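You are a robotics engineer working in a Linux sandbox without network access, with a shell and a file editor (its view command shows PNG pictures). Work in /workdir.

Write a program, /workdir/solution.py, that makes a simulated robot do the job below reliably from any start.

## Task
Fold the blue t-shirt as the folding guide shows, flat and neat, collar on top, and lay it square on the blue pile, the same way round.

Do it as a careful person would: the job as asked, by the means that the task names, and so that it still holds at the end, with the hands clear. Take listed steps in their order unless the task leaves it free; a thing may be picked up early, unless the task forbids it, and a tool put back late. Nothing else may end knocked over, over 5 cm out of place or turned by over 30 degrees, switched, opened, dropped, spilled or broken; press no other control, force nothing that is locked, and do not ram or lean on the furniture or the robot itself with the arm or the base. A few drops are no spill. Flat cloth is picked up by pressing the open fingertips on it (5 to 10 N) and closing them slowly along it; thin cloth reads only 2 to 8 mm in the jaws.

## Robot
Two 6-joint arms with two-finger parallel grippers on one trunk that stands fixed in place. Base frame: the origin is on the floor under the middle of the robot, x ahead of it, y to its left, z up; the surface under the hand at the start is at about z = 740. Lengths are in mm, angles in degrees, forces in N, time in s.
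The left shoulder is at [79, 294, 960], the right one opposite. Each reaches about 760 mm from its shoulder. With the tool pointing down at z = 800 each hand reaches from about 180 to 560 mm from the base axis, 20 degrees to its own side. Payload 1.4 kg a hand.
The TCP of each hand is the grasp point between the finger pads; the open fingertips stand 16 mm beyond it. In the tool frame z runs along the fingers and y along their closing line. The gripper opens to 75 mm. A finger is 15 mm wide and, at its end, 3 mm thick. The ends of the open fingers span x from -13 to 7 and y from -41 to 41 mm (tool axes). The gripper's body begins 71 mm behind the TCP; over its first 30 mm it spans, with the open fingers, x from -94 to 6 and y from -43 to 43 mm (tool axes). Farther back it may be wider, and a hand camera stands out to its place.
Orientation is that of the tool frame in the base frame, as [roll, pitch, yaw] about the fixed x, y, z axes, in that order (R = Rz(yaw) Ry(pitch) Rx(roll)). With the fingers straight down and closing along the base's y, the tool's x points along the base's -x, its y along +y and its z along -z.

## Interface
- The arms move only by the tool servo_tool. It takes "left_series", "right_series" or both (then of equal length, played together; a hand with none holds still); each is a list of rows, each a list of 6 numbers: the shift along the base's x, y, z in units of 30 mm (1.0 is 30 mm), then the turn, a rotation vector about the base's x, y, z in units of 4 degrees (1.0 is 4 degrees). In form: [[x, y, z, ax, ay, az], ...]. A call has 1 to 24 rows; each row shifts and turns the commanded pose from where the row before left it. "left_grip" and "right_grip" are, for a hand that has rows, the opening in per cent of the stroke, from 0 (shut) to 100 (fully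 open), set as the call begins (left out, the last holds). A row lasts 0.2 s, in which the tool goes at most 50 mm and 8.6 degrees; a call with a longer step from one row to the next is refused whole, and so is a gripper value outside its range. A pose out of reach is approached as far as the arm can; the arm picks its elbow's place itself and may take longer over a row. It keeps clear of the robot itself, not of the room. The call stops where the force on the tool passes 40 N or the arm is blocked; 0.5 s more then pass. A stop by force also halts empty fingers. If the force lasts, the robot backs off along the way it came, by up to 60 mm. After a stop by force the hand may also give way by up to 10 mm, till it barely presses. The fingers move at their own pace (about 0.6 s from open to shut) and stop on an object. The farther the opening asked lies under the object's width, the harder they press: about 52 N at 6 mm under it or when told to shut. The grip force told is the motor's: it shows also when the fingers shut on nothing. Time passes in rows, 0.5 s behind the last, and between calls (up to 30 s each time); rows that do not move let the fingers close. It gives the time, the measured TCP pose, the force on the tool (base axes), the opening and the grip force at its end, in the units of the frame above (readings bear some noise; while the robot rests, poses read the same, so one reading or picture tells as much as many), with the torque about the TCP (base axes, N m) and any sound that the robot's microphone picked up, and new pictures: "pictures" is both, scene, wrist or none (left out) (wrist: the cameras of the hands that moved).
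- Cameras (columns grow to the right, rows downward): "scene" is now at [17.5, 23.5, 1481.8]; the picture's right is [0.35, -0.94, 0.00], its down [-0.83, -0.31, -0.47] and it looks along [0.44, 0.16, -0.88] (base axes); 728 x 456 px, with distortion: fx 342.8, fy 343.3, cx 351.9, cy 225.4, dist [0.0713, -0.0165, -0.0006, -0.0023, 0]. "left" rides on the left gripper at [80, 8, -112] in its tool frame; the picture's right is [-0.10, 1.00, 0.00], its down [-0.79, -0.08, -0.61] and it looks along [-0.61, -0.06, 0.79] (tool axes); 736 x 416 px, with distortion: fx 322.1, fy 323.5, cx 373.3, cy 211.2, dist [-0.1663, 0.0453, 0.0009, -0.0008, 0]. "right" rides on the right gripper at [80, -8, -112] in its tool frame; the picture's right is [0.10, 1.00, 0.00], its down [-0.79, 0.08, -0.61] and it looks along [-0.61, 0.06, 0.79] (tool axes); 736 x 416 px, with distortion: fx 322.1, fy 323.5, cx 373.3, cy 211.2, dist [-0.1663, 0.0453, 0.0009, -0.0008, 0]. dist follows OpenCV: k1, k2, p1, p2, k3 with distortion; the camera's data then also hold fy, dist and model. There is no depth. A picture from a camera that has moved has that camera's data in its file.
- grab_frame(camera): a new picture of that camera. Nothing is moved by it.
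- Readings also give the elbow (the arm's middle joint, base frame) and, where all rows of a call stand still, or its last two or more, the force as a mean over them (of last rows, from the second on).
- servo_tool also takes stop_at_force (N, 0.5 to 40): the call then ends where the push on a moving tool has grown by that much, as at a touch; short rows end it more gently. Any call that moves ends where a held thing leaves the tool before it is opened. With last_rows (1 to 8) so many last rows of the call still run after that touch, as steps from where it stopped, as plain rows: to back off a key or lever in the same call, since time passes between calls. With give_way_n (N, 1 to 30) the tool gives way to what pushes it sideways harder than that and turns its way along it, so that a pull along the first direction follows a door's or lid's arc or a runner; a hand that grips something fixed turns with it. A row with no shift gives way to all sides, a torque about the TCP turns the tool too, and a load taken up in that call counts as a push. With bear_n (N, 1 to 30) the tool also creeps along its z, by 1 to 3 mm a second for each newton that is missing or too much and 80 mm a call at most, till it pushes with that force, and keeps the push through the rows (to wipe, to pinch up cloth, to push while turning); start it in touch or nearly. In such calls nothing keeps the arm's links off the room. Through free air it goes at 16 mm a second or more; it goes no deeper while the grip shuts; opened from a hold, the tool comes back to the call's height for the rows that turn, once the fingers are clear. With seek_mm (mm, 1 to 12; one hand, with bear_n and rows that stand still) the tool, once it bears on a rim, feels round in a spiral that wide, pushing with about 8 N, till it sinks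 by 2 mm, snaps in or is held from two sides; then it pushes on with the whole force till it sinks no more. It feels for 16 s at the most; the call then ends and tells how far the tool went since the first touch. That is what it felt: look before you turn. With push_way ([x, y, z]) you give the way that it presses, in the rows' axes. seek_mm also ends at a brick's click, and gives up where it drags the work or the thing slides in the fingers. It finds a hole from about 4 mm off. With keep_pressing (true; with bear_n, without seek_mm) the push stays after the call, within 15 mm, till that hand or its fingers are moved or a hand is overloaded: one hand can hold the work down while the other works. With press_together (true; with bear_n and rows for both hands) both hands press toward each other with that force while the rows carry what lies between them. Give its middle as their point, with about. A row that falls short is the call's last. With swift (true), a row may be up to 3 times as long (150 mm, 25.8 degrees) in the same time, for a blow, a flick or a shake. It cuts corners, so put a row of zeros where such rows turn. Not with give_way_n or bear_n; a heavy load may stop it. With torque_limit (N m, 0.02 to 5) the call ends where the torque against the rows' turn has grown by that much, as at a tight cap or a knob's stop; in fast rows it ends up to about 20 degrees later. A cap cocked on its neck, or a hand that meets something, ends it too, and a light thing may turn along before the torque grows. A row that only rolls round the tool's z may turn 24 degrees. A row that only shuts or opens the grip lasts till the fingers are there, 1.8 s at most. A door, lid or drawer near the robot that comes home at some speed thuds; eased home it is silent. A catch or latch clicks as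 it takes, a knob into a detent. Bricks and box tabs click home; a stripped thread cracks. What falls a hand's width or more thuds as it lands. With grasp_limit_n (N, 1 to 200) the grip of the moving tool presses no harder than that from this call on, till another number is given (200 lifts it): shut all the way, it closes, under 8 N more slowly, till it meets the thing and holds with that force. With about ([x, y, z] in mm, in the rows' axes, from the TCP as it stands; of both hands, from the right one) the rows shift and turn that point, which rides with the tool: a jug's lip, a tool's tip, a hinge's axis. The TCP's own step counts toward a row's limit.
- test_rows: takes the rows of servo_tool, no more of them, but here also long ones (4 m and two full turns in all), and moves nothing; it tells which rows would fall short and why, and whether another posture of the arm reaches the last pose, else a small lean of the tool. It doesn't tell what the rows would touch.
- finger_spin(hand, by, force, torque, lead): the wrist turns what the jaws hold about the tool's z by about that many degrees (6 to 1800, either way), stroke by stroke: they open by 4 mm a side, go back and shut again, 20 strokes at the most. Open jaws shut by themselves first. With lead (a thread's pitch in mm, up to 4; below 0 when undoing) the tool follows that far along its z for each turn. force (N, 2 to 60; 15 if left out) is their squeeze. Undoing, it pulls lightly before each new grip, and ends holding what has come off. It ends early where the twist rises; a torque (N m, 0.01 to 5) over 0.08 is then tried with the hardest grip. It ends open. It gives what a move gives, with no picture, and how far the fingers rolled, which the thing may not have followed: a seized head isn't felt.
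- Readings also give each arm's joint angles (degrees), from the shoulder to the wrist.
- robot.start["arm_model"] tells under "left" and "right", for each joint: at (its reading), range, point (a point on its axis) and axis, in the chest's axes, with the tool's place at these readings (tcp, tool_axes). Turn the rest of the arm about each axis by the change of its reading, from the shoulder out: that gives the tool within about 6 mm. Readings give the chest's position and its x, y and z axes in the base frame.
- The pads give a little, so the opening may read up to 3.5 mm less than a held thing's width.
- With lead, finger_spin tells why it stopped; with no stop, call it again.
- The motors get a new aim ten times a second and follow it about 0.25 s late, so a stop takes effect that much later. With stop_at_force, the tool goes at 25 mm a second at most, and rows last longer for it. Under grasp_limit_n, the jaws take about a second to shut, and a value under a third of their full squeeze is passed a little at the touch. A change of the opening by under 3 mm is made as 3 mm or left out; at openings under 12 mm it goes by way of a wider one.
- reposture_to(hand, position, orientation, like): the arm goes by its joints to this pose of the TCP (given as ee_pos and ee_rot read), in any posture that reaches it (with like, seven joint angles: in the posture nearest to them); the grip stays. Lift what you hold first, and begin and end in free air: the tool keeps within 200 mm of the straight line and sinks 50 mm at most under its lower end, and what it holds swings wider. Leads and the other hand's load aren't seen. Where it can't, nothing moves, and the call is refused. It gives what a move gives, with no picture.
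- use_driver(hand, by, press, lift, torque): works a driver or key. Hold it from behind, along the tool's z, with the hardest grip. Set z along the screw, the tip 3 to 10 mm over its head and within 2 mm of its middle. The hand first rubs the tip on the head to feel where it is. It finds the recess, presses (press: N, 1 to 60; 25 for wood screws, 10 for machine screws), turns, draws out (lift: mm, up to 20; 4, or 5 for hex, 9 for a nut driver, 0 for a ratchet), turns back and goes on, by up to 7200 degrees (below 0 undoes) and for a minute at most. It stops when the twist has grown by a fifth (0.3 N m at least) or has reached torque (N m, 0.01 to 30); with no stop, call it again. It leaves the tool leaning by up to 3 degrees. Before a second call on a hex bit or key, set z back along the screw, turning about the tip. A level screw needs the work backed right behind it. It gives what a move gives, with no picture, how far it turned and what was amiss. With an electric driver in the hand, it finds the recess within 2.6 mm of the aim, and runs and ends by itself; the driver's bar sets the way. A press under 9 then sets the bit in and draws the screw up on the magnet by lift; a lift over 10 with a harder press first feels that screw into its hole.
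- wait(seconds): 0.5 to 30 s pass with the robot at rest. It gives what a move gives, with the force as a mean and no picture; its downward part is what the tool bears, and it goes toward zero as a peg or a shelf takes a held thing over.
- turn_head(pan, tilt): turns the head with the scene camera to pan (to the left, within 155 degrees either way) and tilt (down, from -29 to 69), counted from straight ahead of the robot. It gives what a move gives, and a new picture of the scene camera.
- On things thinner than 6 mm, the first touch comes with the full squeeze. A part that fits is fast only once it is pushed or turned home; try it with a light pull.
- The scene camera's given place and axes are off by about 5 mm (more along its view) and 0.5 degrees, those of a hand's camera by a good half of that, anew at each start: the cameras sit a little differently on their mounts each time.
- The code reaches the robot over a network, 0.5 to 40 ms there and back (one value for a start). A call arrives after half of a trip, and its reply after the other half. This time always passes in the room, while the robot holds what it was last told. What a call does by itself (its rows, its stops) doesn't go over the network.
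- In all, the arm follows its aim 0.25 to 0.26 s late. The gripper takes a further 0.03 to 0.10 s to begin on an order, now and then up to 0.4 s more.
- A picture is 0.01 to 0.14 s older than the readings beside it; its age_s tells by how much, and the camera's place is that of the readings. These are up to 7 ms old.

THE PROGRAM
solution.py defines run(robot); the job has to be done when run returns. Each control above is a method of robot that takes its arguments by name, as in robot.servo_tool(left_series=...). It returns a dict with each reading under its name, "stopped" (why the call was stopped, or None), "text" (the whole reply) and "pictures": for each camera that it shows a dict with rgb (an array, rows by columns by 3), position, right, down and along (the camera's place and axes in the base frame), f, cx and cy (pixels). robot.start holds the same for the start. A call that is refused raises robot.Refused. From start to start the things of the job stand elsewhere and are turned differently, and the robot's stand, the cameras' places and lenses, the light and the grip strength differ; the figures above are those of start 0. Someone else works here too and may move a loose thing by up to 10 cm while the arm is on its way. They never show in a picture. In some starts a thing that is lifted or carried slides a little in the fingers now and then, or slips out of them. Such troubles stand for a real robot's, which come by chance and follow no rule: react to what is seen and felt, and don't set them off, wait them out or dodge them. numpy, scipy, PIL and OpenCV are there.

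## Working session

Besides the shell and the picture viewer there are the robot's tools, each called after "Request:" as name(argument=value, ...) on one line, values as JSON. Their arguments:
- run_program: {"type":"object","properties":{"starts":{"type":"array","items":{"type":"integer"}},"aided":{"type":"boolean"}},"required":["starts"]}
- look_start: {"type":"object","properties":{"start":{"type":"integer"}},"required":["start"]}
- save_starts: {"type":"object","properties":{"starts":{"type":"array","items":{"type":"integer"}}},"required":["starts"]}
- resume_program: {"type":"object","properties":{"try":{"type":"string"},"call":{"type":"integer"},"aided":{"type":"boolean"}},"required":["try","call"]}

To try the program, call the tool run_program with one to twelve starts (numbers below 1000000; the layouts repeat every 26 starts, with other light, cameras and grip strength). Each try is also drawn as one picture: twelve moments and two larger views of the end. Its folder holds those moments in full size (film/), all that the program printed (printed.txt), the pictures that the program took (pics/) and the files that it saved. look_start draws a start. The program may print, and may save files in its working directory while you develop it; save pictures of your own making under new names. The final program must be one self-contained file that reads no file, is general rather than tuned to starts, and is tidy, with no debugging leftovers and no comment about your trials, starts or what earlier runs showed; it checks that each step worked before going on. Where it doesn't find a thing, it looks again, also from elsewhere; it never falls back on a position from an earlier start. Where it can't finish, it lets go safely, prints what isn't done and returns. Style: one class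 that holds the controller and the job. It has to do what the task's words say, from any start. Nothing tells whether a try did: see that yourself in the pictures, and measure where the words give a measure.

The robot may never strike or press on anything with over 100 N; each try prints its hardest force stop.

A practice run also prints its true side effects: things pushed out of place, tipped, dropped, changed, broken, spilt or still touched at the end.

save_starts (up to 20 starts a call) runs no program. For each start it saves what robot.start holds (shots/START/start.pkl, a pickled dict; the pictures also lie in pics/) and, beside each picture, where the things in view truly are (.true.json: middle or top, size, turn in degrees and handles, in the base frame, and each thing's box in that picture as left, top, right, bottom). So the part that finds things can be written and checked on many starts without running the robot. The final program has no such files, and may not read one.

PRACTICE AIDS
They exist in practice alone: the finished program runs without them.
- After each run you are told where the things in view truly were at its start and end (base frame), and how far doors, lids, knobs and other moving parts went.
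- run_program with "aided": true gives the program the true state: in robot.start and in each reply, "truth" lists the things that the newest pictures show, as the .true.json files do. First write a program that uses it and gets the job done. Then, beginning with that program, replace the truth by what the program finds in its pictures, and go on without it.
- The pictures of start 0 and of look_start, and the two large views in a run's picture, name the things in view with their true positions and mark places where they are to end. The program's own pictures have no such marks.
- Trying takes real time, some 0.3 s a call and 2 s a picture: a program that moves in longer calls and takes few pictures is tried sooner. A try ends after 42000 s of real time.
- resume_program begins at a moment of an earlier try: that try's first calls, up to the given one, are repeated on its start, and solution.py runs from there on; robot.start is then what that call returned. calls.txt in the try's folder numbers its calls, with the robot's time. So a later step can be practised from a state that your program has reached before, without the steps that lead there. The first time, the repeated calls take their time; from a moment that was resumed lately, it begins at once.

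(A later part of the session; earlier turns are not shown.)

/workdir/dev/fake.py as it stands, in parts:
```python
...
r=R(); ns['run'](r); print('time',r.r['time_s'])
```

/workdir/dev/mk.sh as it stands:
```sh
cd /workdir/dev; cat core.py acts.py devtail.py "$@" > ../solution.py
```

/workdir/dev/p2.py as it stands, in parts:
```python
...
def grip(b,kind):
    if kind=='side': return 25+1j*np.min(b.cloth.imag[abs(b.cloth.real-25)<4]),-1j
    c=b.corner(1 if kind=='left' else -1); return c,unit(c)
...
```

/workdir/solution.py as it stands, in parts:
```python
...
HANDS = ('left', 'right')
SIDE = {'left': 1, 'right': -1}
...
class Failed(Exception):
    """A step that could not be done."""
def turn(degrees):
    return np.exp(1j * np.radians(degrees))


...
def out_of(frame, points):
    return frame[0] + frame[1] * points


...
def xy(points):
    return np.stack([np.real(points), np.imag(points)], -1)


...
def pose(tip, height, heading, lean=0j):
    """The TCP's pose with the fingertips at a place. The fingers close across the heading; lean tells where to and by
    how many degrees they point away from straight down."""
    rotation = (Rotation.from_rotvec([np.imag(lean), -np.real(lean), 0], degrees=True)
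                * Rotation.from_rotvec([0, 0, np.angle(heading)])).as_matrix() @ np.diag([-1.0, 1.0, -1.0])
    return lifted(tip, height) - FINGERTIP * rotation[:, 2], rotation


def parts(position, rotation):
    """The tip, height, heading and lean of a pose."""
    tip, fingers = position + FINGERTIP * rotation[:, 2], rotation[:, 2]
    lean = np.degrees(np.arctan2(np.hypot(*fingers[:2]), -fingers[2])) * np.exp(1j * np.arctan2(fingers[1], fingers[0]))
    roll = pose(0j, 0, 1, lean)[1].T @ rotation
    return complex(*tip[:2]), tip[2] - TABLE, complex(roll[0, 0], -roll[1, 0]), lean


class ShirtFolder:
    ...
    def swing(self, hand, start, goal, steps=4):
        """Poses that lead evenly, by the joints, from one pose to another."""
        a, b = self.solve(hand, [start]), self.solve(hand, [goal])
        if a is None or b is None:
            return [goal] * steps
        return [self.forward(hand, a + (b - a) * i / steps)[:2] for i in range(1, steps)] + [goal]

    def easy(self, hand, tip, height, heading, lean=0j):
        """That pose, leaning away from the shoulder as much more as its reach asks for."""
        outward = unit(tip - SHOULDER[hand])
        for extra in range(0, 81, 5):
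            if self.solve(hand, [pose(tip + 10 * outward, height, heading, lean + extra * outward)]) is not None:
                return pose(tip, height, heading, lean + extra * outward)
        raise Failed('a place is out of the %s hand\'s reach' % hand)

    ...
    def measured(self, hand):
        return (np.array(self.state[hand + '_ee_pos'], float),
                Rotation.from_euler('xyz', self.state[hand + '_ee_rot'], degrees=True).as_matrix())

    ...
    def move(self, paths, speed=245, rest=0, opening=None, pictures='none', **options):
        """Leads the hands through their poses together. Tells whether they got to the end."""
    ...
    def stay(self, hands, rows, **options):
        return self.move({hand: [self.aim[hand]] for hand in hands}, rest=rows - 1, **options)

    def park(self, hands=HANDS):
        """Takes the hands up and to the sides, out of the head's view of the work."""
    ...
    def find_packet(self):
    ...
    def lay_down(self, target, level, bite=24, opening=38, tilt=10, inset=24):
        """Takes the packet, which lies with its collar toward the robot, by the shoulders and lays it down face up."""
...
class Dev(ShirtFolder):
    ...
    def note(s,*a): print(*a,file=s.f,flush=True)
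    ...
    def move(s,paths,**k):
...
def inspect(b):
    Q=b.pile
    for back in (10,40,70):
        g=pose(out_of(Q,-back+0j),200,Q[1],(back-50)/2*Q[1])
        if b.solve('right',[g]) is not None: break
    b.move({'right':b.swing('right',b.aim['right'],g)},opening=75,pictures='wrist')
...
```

```bash
cd /workdir; cut -c1-170 runs/036_start492/log.txt | grep -vE "look" | sed -n 1,200p | grep -E "touch|pinch|slide" | head -60; tail -2 runs/036_start492/log.txt | cut -c1-200; cat dev/sheet.py dev/topv.py; nproc
```

```text
4 slide l t 8.6 [597.2  97.5 766.4] off [ 0.  -0.   3.5] F [0.4, 0.4, 1.9] w 50.2  real 18 
4 slide r t 8.6 [ 589.9 -135.4  764.3] off [-1.3  1.6  0.8] F [0.1, -0.3, 1.9] w 50.2  real 18 
5 slide.stay l t 10.3 [600.7  96.1 752.2] off [  3.5  -1.4 -10.7] F [-2.1, 0.4, 5.7] w 50.2  real 57 
5 slide.stay r t 10.3 [ 590.8 -135.5  761.5] off [-0.4  1.5 -2. ] F [-4.8, -1.5, 6.3] w 50.2  real 57 
6 slide l t 11.2 [619.9  94.3 752.1] off [  5.3  -3.2 -10.8] F [-5.9, 1.4, 5.5] w 50.2  real 81 
6 slide r t 11.2 [ 610.1 -134.7  761.9] off [ 1.5  2.3 -1.6] F [-6.6, -0.9, 6.0] w 49.8  real 81 
9 pinch l t 18.3 [266.2 157.5 776. ] off [-5.1  4.  -6.9] F [-0.2, -0.3, 0.9] w 39.9  real 105 
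10 pinch l t 19.0 [265.7 153.6 765.9] off [-6.1  4.  -6.9] F [-0.9, 1.1, 1.1] w 39.9  real 106 
11 pinch.stay l t 20.7 [265.6 153.8 759.7] off [ -6.2   4.2 -13.1] F [1.0, 2.2, 7.5] w 39.9  real 114 
12 pinch l t 22.0 [265.8 133.4 757.9] off [ -8.2   3.7 -13. ] F [0.0, 2.4, 2.5] w 2.3  real 137 
18 pinch l t 33.4 [498.3 180.5 789.3] off [-5.9  4.4  5.3] F [-1.3, -0.1, 1.1] w 27.7  real 260 
19 pinch l t 34.4 [499.7 178.7 766.3] off [-6.4  3.8  4.6] F [-1.7, 1.0, 1.8] w 27.7  real 261 
20 pinch.stay l t 36.1 [499.9 178.4 754.5] off [-6.2  3.5 -7.2] F [-0.6, 0.6, 7.5] w 27.7  real 285 
21 pinch l t 37.3 [509.2 169.3 755.2] off [-7.7  3.3 -6.5] F [0.1, 2.2, 11.4] w 1.9  real 309 
27 pinch r t 51.3 [ 253.  -177.   776.3] off [-1.3 -0.4 -6.5] F [-0.6, -0.5, 1.0] w 39.9  real 436 
28 pinch r t 52.0 [ 253.3 -177.9  766.1] off [-1.6 -0.5 -6.2] F [-0.2, 0.4, 1.2] w 39.9  real 437 
29 pinch.stay r t 53.9 [ 252.7 -177.2  757.7] off [ -2.2   0.2 -14.6] F [2.9, -1.8, 6.7] w 39.9  real 443 
30 pinch r t 55.2 [ 251.2 -160.1  755.3] off [ -6.9  -2.4 -15.2] F [0.3, -1.9, 7.1] w 2.7  real 462 
36 pinch r t 67.5 [ 491.4 -228.6  789.2] off [-2.2  0.6  5.2] F [-2.3, 0.2, 0.7] w 27.7  real 543 
37 pinch r t 68.5 [ 494.1 -230.6  765.6] off [-2.6 -0.1  3.8] F [-0.7, 0.5, 0.0] w 27.7  real 545 
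38 pinch.stay r t 70.2 [ 494.5 -229.2  754.2] off [-2.2  1.3 -7.6] F [-0.3, -0.8, 8.9] w 27.4  real 564 
39 pinch r t 71.4 [ 501.8 -220.3  754.5] off [-5.2  0.7 -7.3] F [-4.5, -2.8, 9.5] w 2.3  real 583 
45 pinch l t 85.0 [237.5  52.6 782. ] off [-5.7  4.7 -1.9] F [-1.0, -1.3, 0.7] w 36.1  real 656 
45 pinch r t 85.0 [241.5 -75.3 784.3] off [-1.1 -0.3  0.4] F [-0.5, -0.1, 1.4] w 36.1  real 656 
46 pinch l t 85.8 [241.2  57.4 766.2] off [-5.9  4.8 -2.6] F [0.1, -0.6, 1.8] w 36.1  real 661 
46 pinch r t 85.8 [237.2 -73.  766.5] off [-1.9 -0.2  0. ] F [0.1, -1.3, 1.7] w 36.1  real 661 
47 pinch.stay l t 87.5 [239.7  57.4 753.9] off [ -7.4   4.8 -14.9] F [-1.7, 7.2, 17.4] w 36.1  real 688 
47 pinch.stay r t 87.5 [241.7 -67.7 761.9] off [ 2.6  5.1 -4.6] F [-0.9, -0.3, 6.7] w 36.1  real 688 
48 pinch l t 88.8 [260.5  54.7 753.9] off [ -4.5   2.2 -13.8] F [-1.3, 1.1, 4.8] w 1.9  real 710 
48 pinch r t 88.8 [257.9 -64.7 762. ] off [ 0.9  8.2 -3.4] F [-2.3, -2.3, 9.3] w 3.0  real 710 
56 pinch r t 105.7 [337.7  73.3 793.7] off [-3.   0.7  1.8] F [-2.1, -3.8, -0.1] w 46.0  real 842 
57 pinch r t 106.4 [344.   73.6 775.4] off [-3.2 -0.6  2.3] F [-2.9, -4.2, 1.8] w 46.0  real 849 
58 pinch.stay r t 108.1 [344.   73.6 766.6] off [-3.2 -0.6 -6.5] F [-1.5, -2.3, 8.5] w 45.6  real 874 
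59 pinch r t 109.6 [344.4  54.4 767.1] off [-1.2  2.6 -3.2] F [-0.8, 0.2, 12.4] w 4.6  real 897 
61 pinch l t 114.5 [476.8  68.2 795.6] off [-3.8  6.2  5.5] F [-2.1, 1.1, 2.2] w 46.0  real 980 
62 pinch l t 115.4 [474.3  58.7 773.5] off [-4.2  5.7  5.9] F [-0.7, 0.4, 0.1] w 46.0  real 998 
63 pinch.stay l t 117.1 [473.5  58.4 762. ] off [-5.   5.4 -5.6] F [-1.2, 1.8, 7.6] w 46.0  real 1028 
64 pinch l t 118.4 [472.1  32.9 760.5] off [-4.9  1.8 -2.9] F [1.6, 1.3, 9.4] w 6.5  real 1053 
72 pinch r t 136.0 [394.5 -85.3 789.5] off [-1.6 -1.  -0.5] F [-0.9, -0.6, 1.4] w 46.4  real 1200 
73 pinch r t 136.7 [394.5 -82.6 772.1] off [-2.4 -0.8 -1.5] F [-0.7, 0.1, 1.4] w 46.4  real 1204 
74 pinch.stay r t 138.4 [393.7 -82.5 760.8] off [ -3.2  -0.7 -12.8] F [-2.0, -4.2, 12.7] w 46.0  real 1223 
75 pinch r t 139.9 [397.8 -59.  759.1] off [ -3.1   1.3 -10.2] F [1.8, -1.7, 7.8] w 3.0  real 1243 
81 look {'centre': [355.0, -351.0, 787.0], 'corners': [[302.0, -506.0, 826.0], [397.0, -529.0, 818.0], [459.0, -253.0, 742.0], [373.0, -186.0, 743.0]], 'top_z': 834.0, 'own_corners': [[465.0, -342.0, 
82 inspect r t 152.6 [ 357.5 -319.2  956.7] off [-1.5 -1.9  0.8] F [2.5, 0.3, 0.3] w 74.9  real 1341 
"""sheet.py out cols files: scene pictures cropped and zoomed, wrist pictures reduced"""
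import sys,os
from PIL import Image,ImageDraw
import numpy as np
out=sys.argv[1]; cols=int(sys.argv[2]); fs=sys.argv[3:]; w,h=490,277
box=[int(a) for a in os.environ.get('BOX','190,130,540,328').split(',')]
M=Image.new('RGB',(w*cols,h*((len(fs)+cols-1)//cols)))
for k,f in enumerate(fs):
    i=Image.open(f).convert('RGB')
    i=i.crop(box) if 'scene' in f else i.rotate(180)
    a=np.array(i.resize((w,h),Image.LANCZOS)).astype(float)
    i=Image.fromarray((255*(a/255*1.25)**0.75).clip(0,255).astype(np.uint8))
    ImageDraw.Draw(i).text((3,3),f.split('start')[-1].replace('/pics/',' '),fill=(255,0,0)); M.paste(i,((k%cols)*w,(k//cols)*h))
M.save(out)
"""topv.py out cols x0,x1,y0,y1,scale,z files: top views"""
import sys,os; sys.path.insert(0,'/workdir/dev')
from vis import *
out=sys.argv[1]; n=int(sys.argv[2]); x0,x1,y0,y1,sc,z=[float(a) for a in sys.argv[3].split(',')]; x0,x1,y0,y1=map(int,(x0,x1,y0,y1)); al=[]
for f in sys.argv[4:]:
    t=top(load(f),z,x0,x1,y0,y1,sc); t=(t*(230/np.percentile(t.max(-1),90))).clip(0,255); t=(255*(t/255)**0.8).astype(np.uint8); t=grid(t,x1,y1,sc)
    cv2.putText(t,f.split('runs/')[-1].replace('/pics/',' ').replace('_scene.png',''),(40,t.shape[0]-6),0,0.5,(255,60,60),2); al.append(t)
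rows=[al[i:i+n] for i in range(0,len(al),n)]; n=max(map(len,rows))
Image.fromarray(np.vstack([np.hstack(r+[r[0]*0]*(n-len(r))) for r in rows])).save(out)
2
```

```bash
cd /workdir; P=runs/038_start336/pics; python3 dev/sheet.py /tmp/b.png 3 $P/094_left.png $P/096_left.png $P/097_left.png $P/099_left.png $P/094_right.png $P/097_right.png $P/099_right.png $P/100_right.png $P/093_scene.png
```

```text
(no output)
```

View /tmp/b.png

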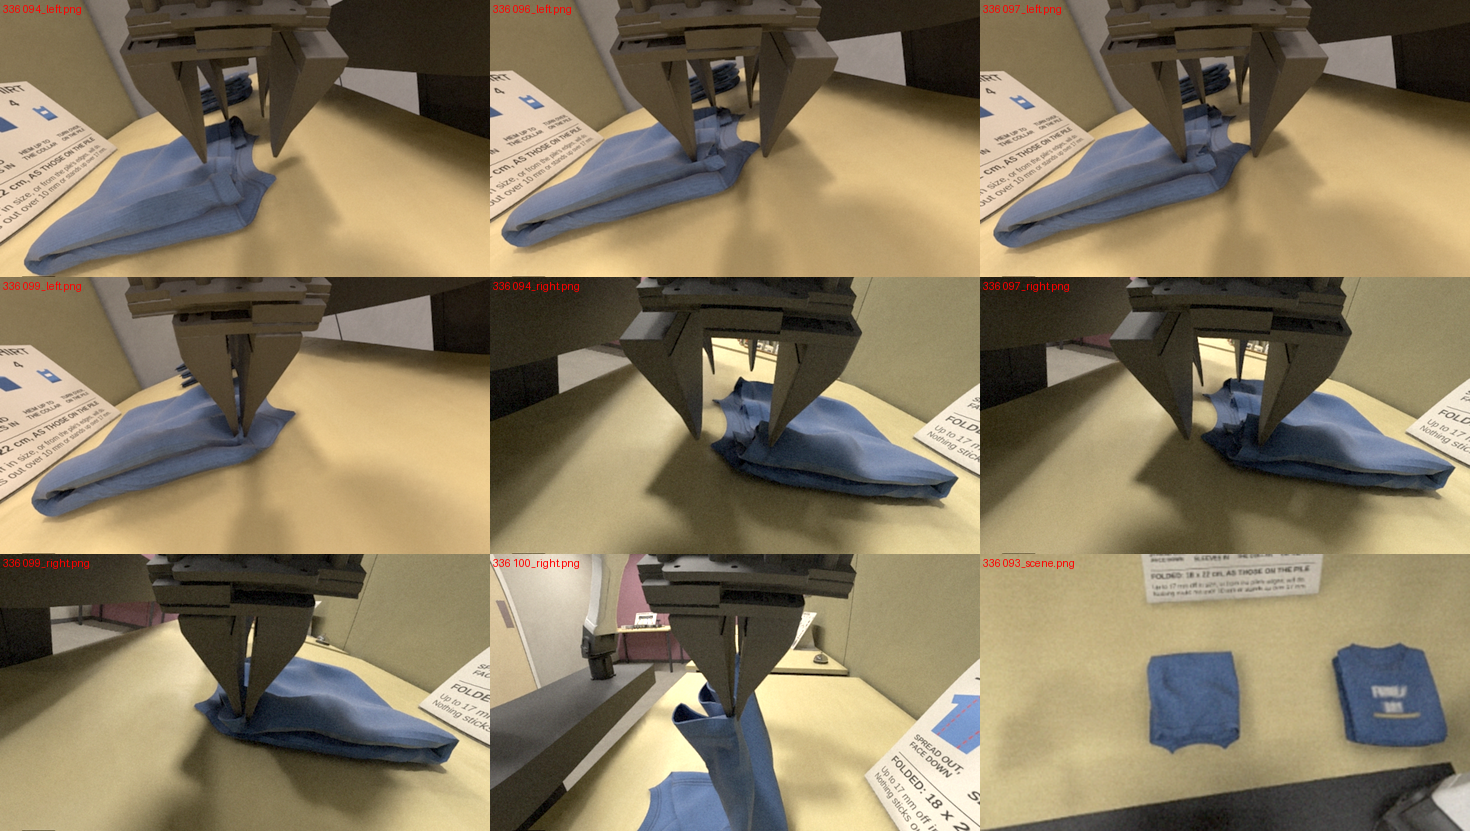

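```bash
cd /workdir; tail -22 runs/038_start336/calls.txt | cut -c1-120; cat dev/fake.py dev/dry.py; cat dev/tops.py; sed -n 1,28p dev/vis.py
```

```text
62 108.6 s servo_tool
63 109.3 s servo_tool
64 113.5 s servo_tool
65 113.5 s grab_frame
66 117.8 s servo_tool
67 119.7 s servo_tool
68 125.0 s servo_tool
69 130.3 s servo_tool
70 131.4 s servo_tool
71 131.4 s grab_frame
72 135.7 s servo_tool
73 136.7 s servo_tool
74 138.0 s servo_tool
75 139.9 s servo_tool
76 141.3 s servo_tool
77 143.8 s servo_tool
78 147.8 s servo_tool
79 148.8 s servo_tool
80 149.7 s servo_tool
81 154.2 s servo_tool
82 154.2 s grab_frame
83 158.1 s servo_tool
"""dry run of solution.py with still pictures, to catch slips of the pen"""
import sys,os,pickle,copy,numpy as np,glob
sys.path.insert(0,'/workdir/dev'); from vis import load
from scipy.spatial.transform import Rotation as Rot
st=int(sys.argv[1]); os.makedirs(f'/tmp/f_start{st}',exist_ok=True); os.chdir(f'/tmp/f_start{st}')
ns={}; exec(compile(open('/workdir/solution.py').read(),'solution.py','exec'),ns)
import kin
class R:
    class Refused(Exception): pass
    def __init__(s):
        s.start=pickle.load(open(f'/workdir/shots/{st%26}/start.pkl','rb')); s.r=copy.deepcopy(s.start); s.k=kin.K
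        if len(sys.argv)>2: s.r['pictures']['scene']=load(sys.argv[2])
    def servo_tool(s,**a):
        for h in ('left','right'):
            rows=a.get(h+'_series')
            if rows is None: continue
            assert 1<=len(rows)<=24
            p=np.array(s.r[h+'_ee_pos']); M=Rot.from_euler('xyz',s.r[h+'_ee_rot'],degrees=True); q=np.array(s.r[h+'_joint angles'])[kin.IDX]
            for i,w in enumerate(np.array(rows,float)):
                assert np.linalg.norm(w[:3])*30<=50.01 and np.linalg.norm(w[3:])*4<=8.601,w
                p=p+30*w[:3]; M=Rot.from_rotvec(4*w[3:],degrees=True)*M; q,e=s.k[h].ik(p,M.as_matrix(),q,0)
                if e>3: print('unreachable',h,p.round(),q.round(),round(e))
            s.r[h+'_ee_pos']=list(p.round(1)); s.r[h+'_ee_rot']=list(M.as_euler('xyz',degrees=True)); s.r[h+'_joint angles']=list(np.insert(q,2,0))
            if h+'_grip' in a: s.r[h+'_gripper_width']=max(2.5,a[h+'_grip']*.75)
        s.r['time_s']+=.5+.2*len(rows if rows is not None else a['left_series']); return copy.deepcopy(s.r)
    def turn_head(s,**a): return copy.deepcopy(s.r)
    def grab_frame(s,**a): return dict(copy.deepcopy(s.r),truth=[dict(name='blue t-shirt',neck=[520,20,742])])
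    def wait(s,**a): return copy.deepcopy(s.r)
    def test_rows(s,**a): return {'text':'ok','stopped':None}
r=R(); ns['run'](r); print('time',r.r['time_s'])
def run(robot):
    b=Dev(robot); b.park(); b.locate=lambda *a:(0j,1)
    b.pile=(338-425j,turn(-8)); b.shirt=(223-15j,turn(-2)); b.halves={1:[90j],-1:[90j]}; b.rim=lambda s:np.arange(0,400)+92j
    rest(b,0); print(b.state['time_s'])
"""tops.py out run_glob [cols]: top views of all scene pictures (but the first) of the runs"""
import sys,glob,os; sys.path.insert(0,'/workdir/dev')
from vis import *
out=sys.argv[1]; rows=[]
x0,x1,y0,y1=[int(a) for a in os.environ.get('BOX','150,720,-320,300').split(',')]; sc=float(os.environ.get('S',1.6)); skip=int(os.environ.get('SKIP',1)); z=float(os.environ.get('Z',745))
for d in sorted(glob.glob(sys.argv[2]),key=lambda d:int(d.split('start')[-1].split('_')[0])):
    ims=[]
    for f in sorted(glob.glob(d+'/pics/*_scene.png'))[skip:]:
        t=top(load(f),z,x0,x1,y0,y1,sc); t=(t*(200/np.percentile(t.max(-1),90))).clip(0,255).astype(np.uint8); t=grid(t,x1,y1,sc)
        cv2.putText(t,d.split('start')[-1]+':'+os.path.basename(f)[:3],(40,t.shape[0]-6),0,0.5,(255,80,80),2); ims.append(t)
    if ims: rows.append(ims)
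if len(sys.argv)>3:
    n=int(sys.argv[3]); al=sum(rows,[]); rows=[al[i:i+n] for i in range(0,len(al),n)]
n=max(map(len,rows))
Image.fromarray(np.vstack([np.hstack(r+[r[0]*0]*(n-len(r))) for r in rows])).save(out)
import numpy as np, cv2, json
from PIL import Image
def load(path):
    c=json.load(open(path.replace('.png','.json'))); c={k:(np.array(v) if isinstance(v,list) else v) for k,v in c.items()}
    c['rgb']=np.array(Image.open(path).convert('RGB')); return c
def project(c,P):
    d=np.asarray(P,float)-c['position']; z=d@c['along']; x=d@c['right']/z; y=d@c['down']/z
    k1,k2,p1,p2,k3=c['dist']; r2=x*x+y*y; g=1+k1*r2+k2*r2**2+k3*r2**3
    xd=x*g+2*p1*x*y+p2*(r2+2*x*x); yd=y*g+p1*(r2+2*y*y)+2*p2*x*y
    uv=np.stack([c['f']*xd+c['cx'],c['fy']*yd+c['cy']],-1); uv[(z<=0)|(r2>3.0)]=-1e4
    return uv
def top(c,z=742,x0=100,x1=850,y0=-700,y1=500,s=1.0):
    X,Y=np.meshgrid(np.arange(x1,x0,-s),np.arange(y1,y0,-s),indexing='ij')
    uv=project(c,np.stack([X,Y,np.full(X.shape,z)],-1)).astype(np.float32)
    return cv2.remap(c['rgb'],uv[...,0],uv[...,1],cv2.INTER_CUBIC)
def grid(im,x1,y1,s=1.0,step=50):
    im=im.copy(); h,w=im.shape[:2]; ov=im.copy()
    for x in range(-1000,1500,step):
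        r=int(round((x1-x)/s))
        if 0<=r<h:
            cv2.line(ov,(0,r),(w,r),(255,255,255),1)
            if x%100==0: cv2.putText(im,str(x),(2,r-2),0,0.4,(255,255,0),1); cv2.putText(ov,str(x),(2,r-2),0,0.4,(255,255,0),1)
    for y in range(-1000,1500,step):
        q=int(round((y1-y)/s))
        if 0<=q<w:
            cv2.line(ov,(q,0),(q,h),(255,255,255),1)
            if y%100==0: cv2.putText(im,str(y),(q+2,12),0,0.4,(255,255,0),1); cv2.putText(ov,str(y),(q+2,12),0,0.4,(255,255,0),1)
    return cv2.addWeighted(im,0.8,ov,0.2,0)
```

```bash
cd /workdir; cat > dev/e17.py <<'E'
def nudge(s,shifts,force,**o):
    return s.move({h:[(s.aim[h][0]+sh-[0,0,np.clip((force-s.state[h+'_ft_force'][2])/4,-1.0,2.5)],s.aim[h][1])] for h,sh in shifts.items()},**o)
def feel(s,hands,force=10):
    for _ in range(14):
        todo=[h for h in hands if s.state[h+'_ft_force'][2]<6]
        if not todo: return True
        nudge(s,{h:0 for h in todo},12)
    return False
def pinch(s,grips,bite,opening,tilt=0,thickness=4):
    def over(hand, offset, height):
        edge, normal, heading, pitch = grips[hand]
        return pose(edge + offset - normal * (bite - half.real), touch + height, heading, pitch * heading - tilt * normal)
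    half = opening / 2 * turn(tilt)
    touch, paths = max(half.imag+3, thickness - half.imag), {}
    for hand, (edge, normal, heading, pitch) in grips.items():
        above = s.easy(hand, edge + s.offset, 120, heading, pitch * heading - tilt * normal)
        paths[hand] = s.swing(hand, s.aim[hand], above) + [over(hand, s.offset, 24)]
    s.move(paths, opening=opening, pictures='wrist')
    found = {hand: s.locate(hand, grip[0]) for hand, grip in grips.items()}
    s.note('locate', found)
    for hand in grips:
        position, rotation = over(hand, found[hand][0], 8)
        paths[hand] = [(position - (s.measured(hand)[0] - s.aim[hand][0]) * [0.5, 0.5, 1], rotation)]
    s.move(paths, speed=100); feel(s,grips)
    n=s.steps
    for i in range(1,n+1):
        w=opening+(10-opening)*i/n; d=(opening-10)/n/2*turn(tilt)
        nudge(s,{h:np.r_[xy(-g[1]*d.real),-d.imag] for h,g in grips.items()},s.force,opening=w,grasp_limit_n=45,pictures='wrist' if i in(n//2,n) else 'none')
    s.stay(grips,1,opening=0,pictures='wrist')
    return {hand: parts(*s.aim[hand])[0] for hand in grips}
Dev.pinch=pinch
def rest(b,v):
    b.find_packet(); b.steps=7; b.force=11
    loc=b.locate
    def locate(h,p):
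        o,m=loc(h,p); b.note('raw',o); return complex(o.real,b.offset.imag+0.3*(o.imag-b.offset.imag)),m
    b.locate=locate
    b.lay_down((400-15j,1+0j),0,bite=40,opening=52,tilt=16); b.shirt=(0j,1+0j); b.find_packet(); b.pile=b.packet; inspect(b)
def run(robot):
    b=Dev(robot); b.shirt=(0j,-1+0j); b.offset=4-2j
    try: rest(b,0)
    except Failed as e: print('FAILED',e)
E
sh dev/mk.sh e17.py; cp solution.py /tmp/s.py; cat >> solution.py <<'E'
_r=run
def run(robot):
    Dev.locate=lambda *a:(0j,1); _r(robot)
E
python3 dev/fake.py 24 /workdir/runs/038_start336/pics/093_scene.png; cp /tmp/s.py solution.py
```

```text
time 35.59999999999999
```

Request:
resume_program(try="038_start336", call=70, aided=true)

```text
start 336: the program ran to its end; ended at 172 s after 25 calls; force stops 0; side effects: none; picture: runs/039_start336/film.png
truly, at the start (base frame, mm): blue t-shirt middle [454.0, -22.0, 742.0], its own corners (two of the hem, then the upper outer ends) [[218.0, -183.0, 742.0], [227.0, 150.0, 742.0], [573.0, 227.0, 742.0], [563.0, -277.0, 743.0]], the middle of its top edge [657.0, -27.0, 742.0], 100% lying open; folded blue t-shirt middle [338.0, -425.0, 792.0], turned -98.0 degrees; folded blue t-shirt middle [340.0, -433.0, 771.0], turned -97.0 degrees; folded blue t-shirt middle [346.0, -430.0, 750.0], turned -100.0 degrees; folding guide middle [756.0, -175.0, 873.0], turned -95.0 degrees
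truly, at the end (base frame, mm): blue t-shirt middle [390.0, -49.0, 760.0], its own corners (two of the hem, then the upper outer ends) [[439.0, 66.0, 750.0], [471.0, -85.0, 790.0], [333.0, -60.0, 773.0], [430.0, -38.0, 754.0]], the middle of its top edge [408.0, -123.0, 772.0], 28% lying open; folded blue t-shirt middle [338.0, -425.0, 792.0], turned -98.0 degrees; folded blue t-shirt middle [340.0, -433.0, 771.0], turned -97.0 degrees; folded blue t-shirt middle [346.0, -430.0, 750.0], turned -100.0 degrees; folding guide middle [747.0, -174.0, 873.0], turned -94.0 degrees
```

```bash
cd /workdir; grep -v look runs/039_*/log.txt | cut -c1-130 | head -44; P=runs/039_start336/pics; ls $P/*.png | tr '\n' ' ' | sed 's#runs/039_start336/pics/##g'; python3 dev/sheet.py /tmp/b.png 3 $(ls $P/*left.png | sed -n '2,3p;5p') $(ls $P/*right.png | sed -n '2,3p;5p') $(ls $P/*scene.png | tail -3)
```

```text
packet (388-33j) 177.5 (217+187j)
2 pinch l t 135.8 [302.3  47.2 789.7] off [-1.   1.   2.3] F [-0.5, 0.4, 2.2] w 51.6  real 13 
2 pinch r t 135.8 [ 290.1 -103.4  786.8] off [-0.1 -0.4 -0.6] F [-0.3, 0.0, 1.1] w 52.2  real 13 
raw (10+17j)
raw (7-5j)
locate {'left': ((10+3.7j), np.float64(0.9060761644008224)), 'right': ((7-2.9j), np.float64(0.9912947497443294))}
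3 pinch l t 136.8 [307.3  53.5 770.9] off [-2.4  2.   1.7] F [-0.8, 0.6, 1.5] w 51.6  real 30 
3 pinch r t 136.8 [ 291.9 -103.8  773. ] off [-1.4 -0.2  0.9] F [-0.8, 0.2, 1.9] w 52.2  real 30 
4 nudge l t 137.6 [307.4  54.1 767.8] off [-2.3  2.6  1.1] F [-0.2, 0.0, 1.6] w 51.6  real 41 
4 nudge r t 137.6 [ 291.6 -103.4  769.9] off [-1.7  0.2  0.3] F [-1.5, -0.9, 2.3] w 52.2  real 41 
5 nudge l t 138.3 [307.   54.  765.1] off [-2.7  2.5  0.9] F [-0.1, 0.4, 1.5] w 51.6  real 54 
5 nudge r t 138.3 [ 291.8 -103.4  767.8] off [-1.5  0.2  0.7] F [-0.8, 0.2, 2.4] w 52.2  real 54 
6 nudge l t 139.0 [307.5  53.9 762.7] off [-2.2  2.4  1. ] F [-0.4, 0.8, 1.3] w 51.6  real 67 
6 nudge r t 139.0 [ 291.9 -103.2  766.1] off [-1.4  0.4  1.4] F [-1.0, -2.6, 7.4] w 52.2  real 67 
7 nudge l t 139.7 [307.7  54.  759.8] off [-2.   2.5  0.6] F [-1.4, -0.4, 2.5] w 51.6  real 82 
8 nudge l t 140.4 [307.3  54.5 758. ] off [-2.4  3.   1.2] F [-1.5, 3.0, 9.0] w 51.6  real 98 
9 nudge r t 141.1 [ 291.5 -102.9  765.6] off [-1.8  0.7  2.4] F [-3.1, -4.1, 17.7] w 52.2  real 113 
10 nudge l t 141.8 [307.2  54.6 757.7] off [-2.5  3.1  2.5] F [-3.3, 4.6, 11.8] w 51.6  real 127 
11 nudge l t 143.1 [307.2  54.8 756.3] off [-5.4  3.6  1.7] F [-6.1, 6.6, 16.6] w 45.6  real 157 
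11 nudge r t 143.1 [ 290.2 -102.9  763.9] off [-5.9  1.   0.6] F [-6.6, -7.3, 20.4] w 46.2  real 157 
12 nudge l t 143.8 [306.4  54.7 754.8] off [-9.1  3.7  0. ] F [-9.9, 10.5, 26.2] w 39.9  real 170 
12 nudge r t 143.8 [ 289.1 -103.8  762.9] off [-9.9  0.3 -0.6] F [-7.2, -5.6, 17.3] w 40.5  real 170 
13 nudge l t 144.6 [304.3  54.4 754. ] off [-14.1   3.7  -0.9] F [-9.9, 10.8, 25.3] w 34.2  real 188 
13 nudge r t 144.6 [ 287.6 -103.5  761.7] off [-14.3   0.9  -2. ] F [-9.5, -5.6, 20.2] w 35.4  real 188 
14 nudge l t 145.8 [302.4  54.9 753.5] off [-18.8   4.5  -1.6] F [-11.7, 9.7, 25.5] w 28.5  real 211 
14 nudge r t 145.8 [ 300.8 -103.9  763.5] off [-4.   0.7 -0.4] F [-2.3, -0.1, 2.8] w 28.2  real 211 
15 nudge l t 147.0 [300.5  54.8 753. ] off [-23.6   4.6  -2.3] F [-12.5, 9.3, 24.8] w 22.5  real 234 
15 nudge r t 147.0 [ 307.4 -102.1  762.6] off [-0.2  2.8  1.6] F [-1.8, -0.2, 6.0] w 20.4  real 234 
16 nudge l t 148.2 [322.5  52.7 756.1] off [-4.5  2.8  0.6] F [0.4, -0.9, 1.0] w 14.4  real 256 
16 nudge r t 148.2 [ 313.8 -100.6  763.1] off [3.3 4.6 4.2] F [-2.0, -1.7, 5.8] w 14.1  real 256 
17 nudge l t 149.4 [327.1  51.5 753.6] off [-2.8  1.8  1.5] F [-1.6, 1.4, 1.9] w 8.7  real 276 
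17 nudge r t 149.4 [320.  -98.  762.9] off [6.6 7.4 6.1] F [-2.2, -1.6, 6.9] w 9.6  real 276 
18 pinch.stay l t 150.8 [328.5  51.7 753.5] off [-1.4  2.   1.4] F [-0.5, 0.8, 1.7] w 1.8  real 305 
18 pinch.stay r t 150.8 [320.9 -97.7 763. ] off [7.5 7.7 6.2] F [-0.9, -1.1, 8.1] w 4.2  real 305 
19 both l t 153.3 [438.1  50.  969.6] off [-1.1  3.   0.7] F [-4.2, 2.2, -2.2] w 1.8  real 348 
19 both r t 153.3 [ 432.9 -113.5  969.3] off [ 0.7 -0.5  0.4] F [-3.5, -0.4, -1.3] w 4.2  real 348 
20 both l t 157.3 [488.4  66.4 779.3] off [0.3 2.8 2.4] F [-4.0, 1.3, -0.2] w 1.8  real 399 
20 both r t 157.3 [486.2 -97.  778.5] off [-1.9  0.5  1.5] F [-5.1, -1.1, 1.4] w 4.2  real 399 
21 lay_down.stay l t 162.9 [488.4  66.2 778.9] off [0.3 2.6 2. ] F [0.6, -0.4, 0.7] w 25.8  real 459 
21 lay_down.stay r t 162.9 [487.  -96.5 778.2] off [-1.1  1.   1.2] F [1.0, -0.3, 0.5] w 26.1  real 459 
22 both l t 163.6 [506.4  66.7 776. ] off [-0.5  2.5 -0.8] F [4.4, -1.3, -1.0] w 25.8  real 467 
22 both r t 163.6 [506.6 -95.7 778.7] off [-1.4  1.8  1.7] F [-5.6, -1.3, 0.8] w 26.1  real 467 
23 park l t 168.0 [260.  473.7 950. ] off [0.  3.7 0. ] F [0.9, 1.3, 0.0] w 25.8  real 486 
23 park r t 168.0 [ 199.7 -598.5  948.6] off [-0.3  1.5 -1.4] F [1.9, -3.7, 0.2] w 26.1  real 486 
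094_scene.png 095_left.png 095_right.png 107_left.png 107_right.png 112_left.png 112_right.png 113_left.png 113_right.png 114_left.png 114_right.png 114_scene.png 115_left.png 115_right.png 115_scene.png 120_scene.png 121_right.png 
```

View /tmp/b.png

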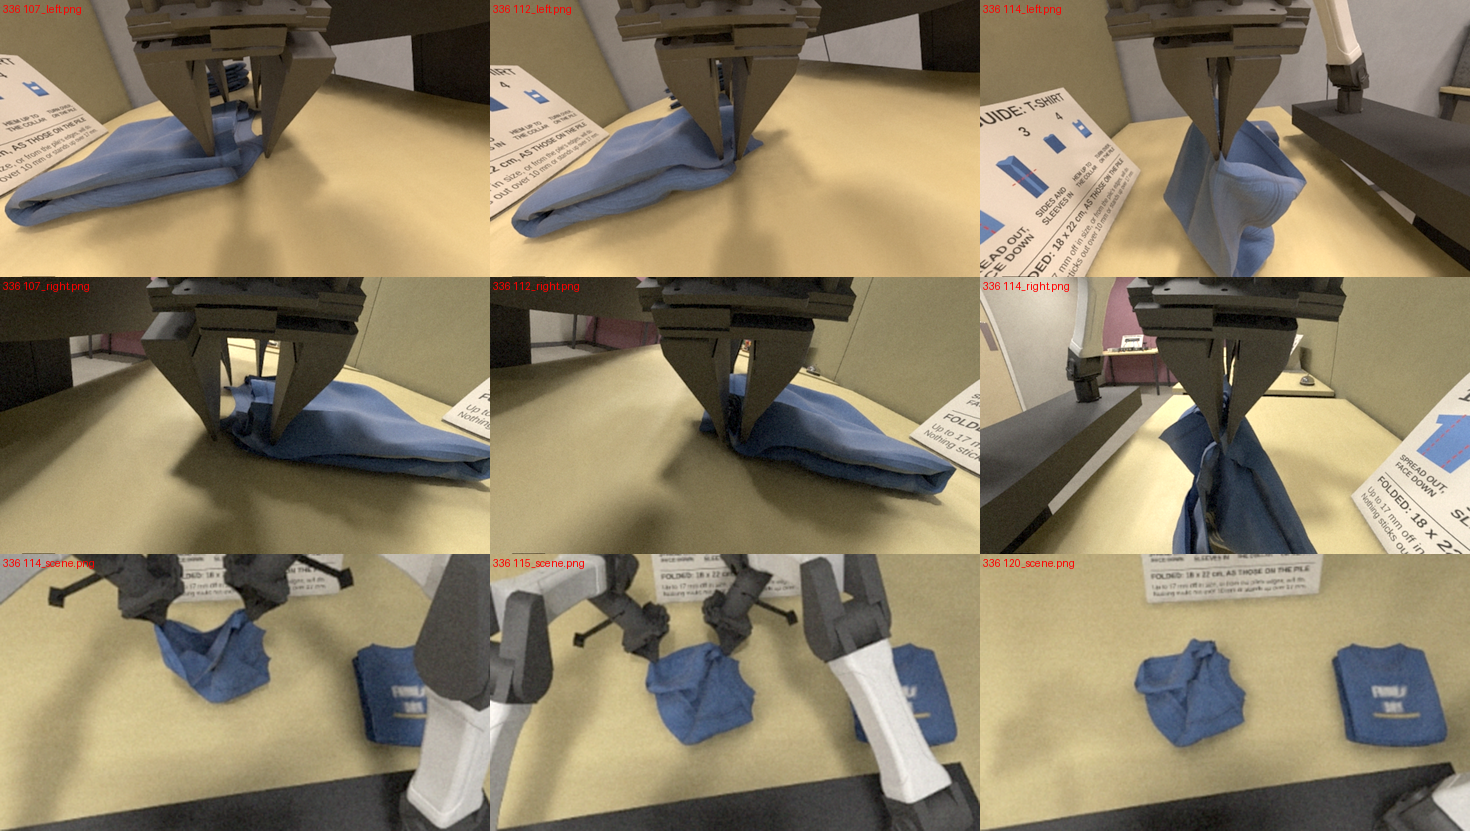

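```bash
cd /workdir; cat > dev/e18.py <<'E'
def nudge(s,shifts,force,**o):
    return s.move({h:[(s.aim[h][0]+sh-[0,0,np.clip((force-s.state[h+'_ft_force'][2])/3,-1.0,3)],s.aim[h][1])] for h,sh in shifts.items()},**o)
def feel(s,hands,force=10):
    todo=list(hands)
    for _ in range(12):
        todo=[h for h in todo if s.state[h+'_ft_force'][2]<4.5]
        if not todo: return True
        nudge(s,{h:0 for h in todo},11)
    return False
Dev.touch=feel
def shoulders(b,target,level,ang,pitch,bite,opening,tilt,hang,lay):
    heading=-b.packet[1]; grips={}
    for hand,side in SIDE.items():
        c=b.cloth[np.argmax(b.cloth.real-1.3*side*b.cloth.imag)]
        c=c-18*(ang>60)-4
        normal=-heading*turn(-side*ang)
        grips[hand]=(out_of(b.packet,c),normal,normal*1j*side*(1 if ang<60 else -1),pitch)
    b.note('grips',grips)
    places=b.pinch(grips,bite,opening,tilt,12)
    if places is None: raise Failed('pinch')
    places={h:parts(*b.measured(h))[0] for h in HANDS}
    middle,half=(places['left']+places['right'])/2,abs(places['left']-places['right'])/2
    first=np.angle(grips['left'][2]/heading,deg=True)
    def lead(way,**o):
        return b.move({h:[b.easy(h,m+1j*s*(half+dw)*d,z,d*turn(s*a),d*complex(f,-s*i)) for m,d,dw,z,a,f,i in way] for h,s in SIDE.items()},speed=150,**o)
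    L=185
    lead([(middle+out*heading,heading,2,z,first+(hang-first)*k,0,i) for out,z,k,i in((0,35,0.1,28),(30,110,0.5,35),(90,170,0.9,42),(110,L+level+25,1,42))],pictures='both')
    end=[(out_of(target,u),target[1],2,level+z,hang+(lay-hang)*k,0,i) for u,z,k,i in((-108,L+25,0,42),(-108,L,0,42),(-50,170,0.2,42),(5,130,0.5,40),(50,80,0.8,38),(72,26,1,35))]
    lead(end,pictures='both')
    b.stay(HANDS,1,opening=28,pictures='wrist')
    lead([(out_of(target,88),target[1],18,level+30,lay,0,35)])
    b.park()
def rest(b,v):
    b.find_packet(); b.pics='wrist'
    loc=b.locate
    def locate(h,p):
        o,m=loc(h,p); b.note('raw',o); return {'left':8+4j,'right':6-3j}[h],1
    b.locate=locate
    if b.k%2==0: shoulders(b,(400-15j,1+0j),0,45,20,38,48,6,-90,-55)
    else: shoulders(b,(400-15j,1+0j),0,90,0,30,42,6,30,30)
    b.shirt=(0j,1+0j); b.find_packet(); b.pile=b.packet; inspect(b)
def run(robot):
    b=Dev(robot); b.shirt=(0j,-1+0j); b.offset=4-2j
    try: rest(b,0)
    except Failed as e: print('FAILED',e)
E
sh dev/mk.sh e18.py;  python3 dev/fake.py 24 /workdir/runs/038_start336/pics/093_scene.png; sed -i 's/b.k%2==0/b.k%2==1/' solution.py;  python3 dev/fake.py 24 /workdir/runs/038_start336/pics/093_scene.png; sh dev/mk.sh e18.py
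```

```text
FAILED pinch
time 13.999999999999995
FAILED pinch
time 10.799999999999999
```

Request:
resume_program(try="038_start336", call=70, aided=true)

```text
start 336: the program ran to its end; ended at 159 s after 16 calls; force stops 0; side effects: none; picture: runs/040_start336/film.png
truly, at the start (base frame, mm): blue t-shirt middle [454.0, -22.0, 742.0], its own corners (two of the hem, then the upper outer ends) [[218.0, -183.0, 742.0], [227.0, 150.0, 742.0], [573.0, 227.0, 742.0], [563.0, -277.0, 743.0]], the middle of its top edge [657.0, -27.0, 742.0], 100% lying open; folded blue t-shirt middle [338.0, -425.0, 792.0], turned -98.0 degrees; folded blue t-shirt middle [340.0, -433.0, 771.0], turned -97.0 degrees; folded blue t-shirt middle [346.0, -430.0, 750.0], turned -100.0 degrees; folding guide middle [756.0, -175.0, 873.0], turned -95.0 degrees
truly, at the end (base frame, mm): blue t-shirt middle [380.0, 16.0, 757.0], its own corners (two of the hem, then the upper outer ends) [[496.0, 11.0, 750.0], [500.0, -57.0, 754.0], [393.0, 60.0, 774.0], [381.0, -32.0, 753.0]], the middle of its top edge [404.0, 52.0, 783.0], 29% lying open
```

Request:
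resume_program(try="038_start336", call=70, aided=true)

```text
start 336: the program ran to its end; ended at 162 s after 16 calls; force stops 0; side effects: none; picture: runs/041_start336/film.png
truly, at the start (base frame, mm): blue t-shirt middle [454.0, -22.0, 742.0], its own corners (two of the hem, then the upper outer ends) [[218.0, -183.0, 742.0], [227.0, 150.0, 742.0], [573.0, 227.0, 742.0], [563.0, -277.0, 743.0]], the middle of its top edge [657.0, -27.0, 742.0], 100% lying open; folded blue t-shirt middle [338.0, -425.0, 792.0], turned -98.0 degrees; folded blue t-shirt middle [340.0, -433.0, 771.0], turned -97.0 degrees; folded blue t-shirt middle [346.0, -430.0, 750.0], turned -100.0 degrees; folding guide middle [756.0, -175.0, 873.0], turned -95.0 degrees
truly, at the end (base frame, mm): blue t-shirt middle [464.0, -24.0, 761.0], its own corners (two of the hem, then the upper outer ends) [[467.0, 10.0, 781.0], [464.0, -68.0, 782.0], [469.0, 33.0, 764.0], [505.0, -58.0, 753.0]], the middle of its top edge [439.0, -33.0, 765.0], 19% lying open; folding guide middle [747.0, -174.0, 873.0], turned -94.0 degrees; folded blue t-shirt middle [338.0, -425.0, 792.0], turned -98.0 degrees; folded blue t-shirt middle [340.0, -433.0, 771.0], turned -97.0 degrees
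```

```bash
cd /workdir; for r in 040 041; do grep -E "press|raw|short|stopped|FAIL" runs/${r}_*/log.txt | cut -c1-150 | head; done; f(){ P=runs/$1_start336/pics; echo $(ls $P/*left.png | sed -n '2,3p') $(ls $P/*right.png | sed -n '2p') $(ls $P/*scene.png | tail -3 | sed -n '1p;3p') $(ls $P/*right.png | tail -1); }; python3 dev/sheet.py /tmp/b.png 3 $(f 040) $(f 041)
```

```text
raw (12+8j)
raw (7+3j)
9 press l t 142.6 [341.4  42.6 757.8] off [0.9 0.5 3.7] F [0.5, 0.5, 10.8] w 4.2  real 93 
9 press r t 142.6 [324.5 -90.1 763.7] off [-1.5  1.5  2.8] F [0.7, -2.4, 9.4] w 3.9  real 93 
raw (7+3j)
raw (3-1j)
9 press l t 140.8 [324.8  39.  760.4] off [-3.5  2.4  5.7] F [-1.7, 4.1, 10.2] w 4.5  real 110 
9 press r t 140.8 [309.4 -82.  759.2] off [-3.8  3.7  5.7] F [-1.6, -2.2, 10.8] w 6.3  real 110 
```

View /tmp/b.png

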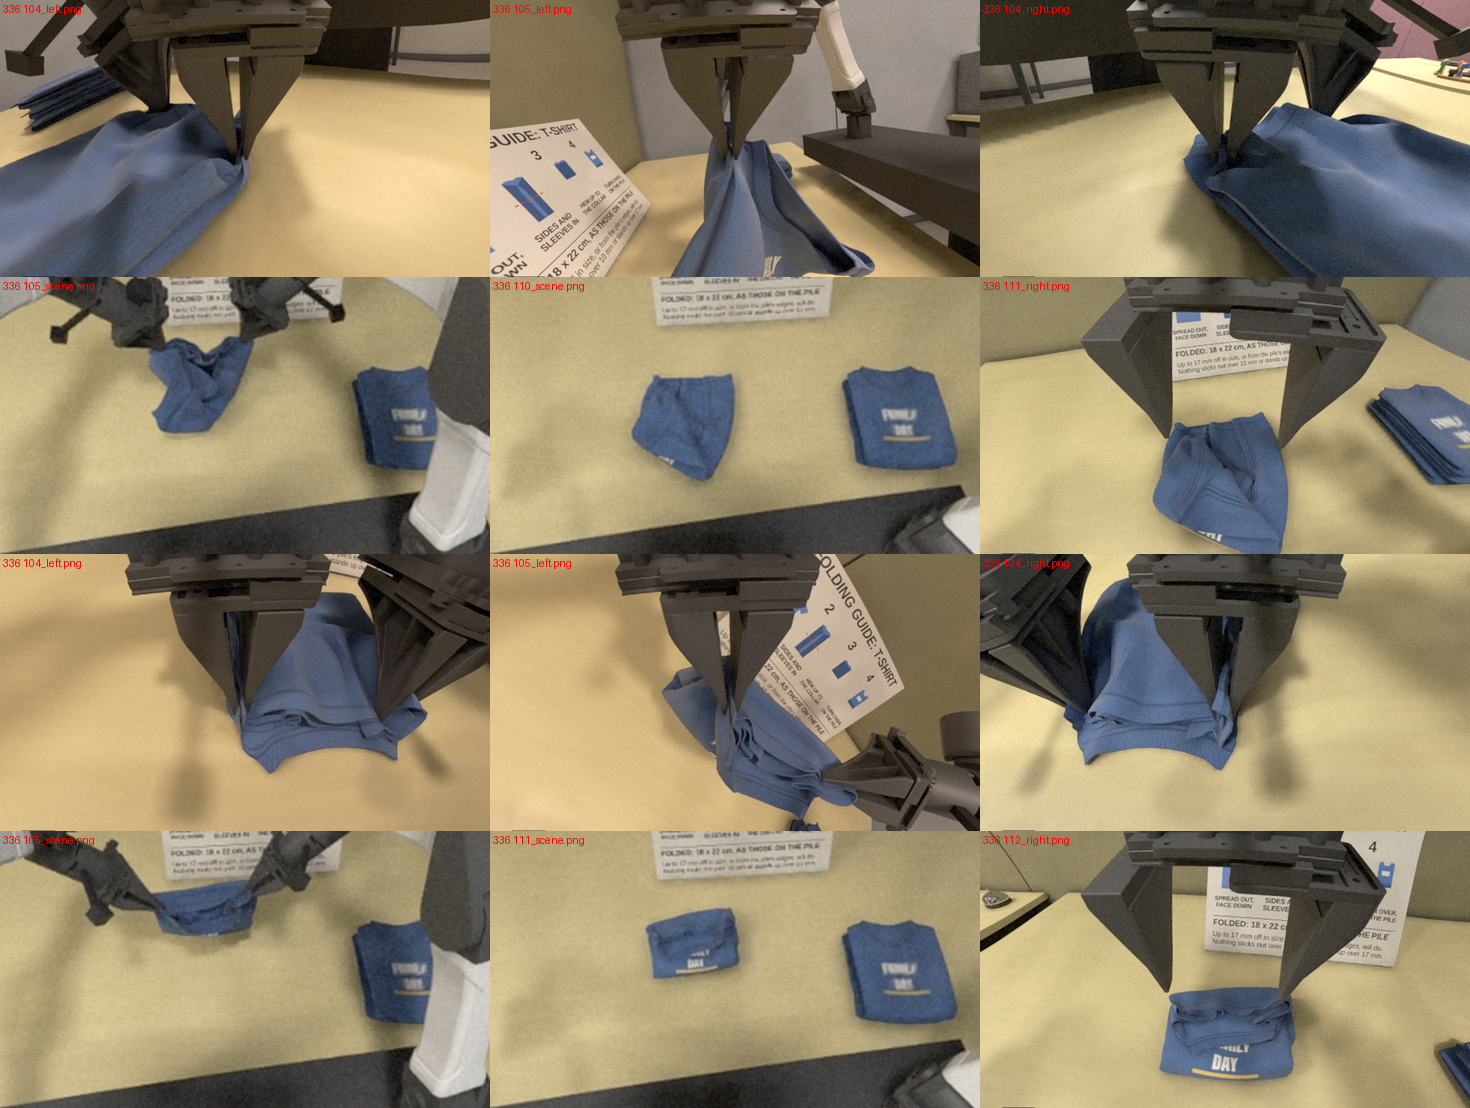

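```bash
cd /workdir; python3 - <<'E'
s=open('dev/e18.py').read()
s=s.replace("c=c-18*(ang>60)-4","c=c-13").replace("(1 if ang<60 else -1)","1")
s=s.replace("""    if b.k%2==0: shoulders(b,(400-15j,1+0j),0,45,20,38,48,6,-90,-55)
    else: shoulders(b,(400-15j,1+0j),0,90,0,30,42,6,30,30)
""","    shoulders(b,(400-15j,1+0j),0,64,4,32,44,7,-90,-10)\n")
s=s.replace("(72,26,1,35))]","(68,45,1,35),(64,26,1,35))]").replace("lead([(out_of(target,88),target[1],18,level+30,lay,0,35)])","lead([(out_of(target,66),target[1],24,level+30,lay,0,35)])")
s=s.replace("lead(end,pictures='both')","lead(end[:-2],pictures='both'); lead(end[-2:],pictures='both')")
open('dev/e18.py','w').write(s)
s=open('dev/fake.py').read()
s=s.replace("            if h+'_grip' in a","            s.r[h+'_ft_force']=[0,0,8.0 if p[2]<762 else 0.0]\n            if h+'_grip' in a")
open('dev/fake.py','w').write(s)
E
sh dev/mk.sh e18.py;  python3 dev/fake.py 24 /workdir/runs/038_start336/pics/093_scene.png
```

```text
time 26.400000000000002
```

Request:
resume_program(try="038_start336", call=70, aided=true)

```text
start 336: the program ran to its end; ended at 138 s after 3 calls; force stops 0; side effects: family tee is still touched; picture: runs/042_start336/film.png
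truly, at the start (base frame, mm): blue t-shirt middle [454.0, -22.0, 742.0], its own corners (two of the hem, then the upper outer ends) [[218.0, -183.0, 742.0], [227.0, 150.0, 742.0], [573.0, 227.0, 742.0], [563.0, -277.0, 743.0]], the middle of its top edge [657.0, -27.0, 742.0], 100% lying open; folded blue t-shirt middle [338.0, -425.0, 792.0], turned -98.0 degrees; folded blue t-shirt middle [340.0, -433.0, 771.0], turned -97.0 degrees; folded blue t-shirt middle [346.0, -430.0, 750.0], turned -100.0 degrees; folding guide middle [756.0, -175.0, 873.0], turned -95.0 degrees
truly, at the end (base frame, mm): blue t-shirt middle [401.0, -38.0, 752.0], its own corners (two of the hem, then the upper outer ends) [[308.0, 8.0, 747.0], [292.0, -73.0, 746.0], [388.0, 29.0, 749.0], [366.0, -83.0, 749.0]], the middle of its top edge [291.0, -32.0, 742.0], 27% lying open; folded blue t-shirt middle [338.0, -425.0, 792.0], turned -98.0 degrees; folded blue t-shirt middle [346.0, -430.0, 750.0], turned -100.0 degrees; folded blue t-shirt middle [340.0, -433.0, 771.0], turned -97.0 degrees; folding guide middle [747.0, -174.0, 873.0], turned -94.0 degrees
FAILED pinch
```

```bash
cd /workdir; for r in 042; do grep -E "press|raw|short|stopped|FAIL|lead" runs/${r}_*/log.txt | cut -c1-150 | head -14; done; f(){ P=runs/$1_start336/pics; echo $(ls $P/*left.png | sed -n '2,5p') $(ls $P/*right.png | sed -n '2p') $(ls $P/*scene.png | tail -4 | sed -n '1,2p;4p') $(ls $P/*right.png | tail -1); }; python3 dev/sheet.py /tmp/b.png 3 $(f 042)
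```

```text
   ! left hand out of reach, approached as far as the arm can: row 2 (row 2: the arm would meet the other arm; short by 18.0 mm and 0.0 degrees)
```

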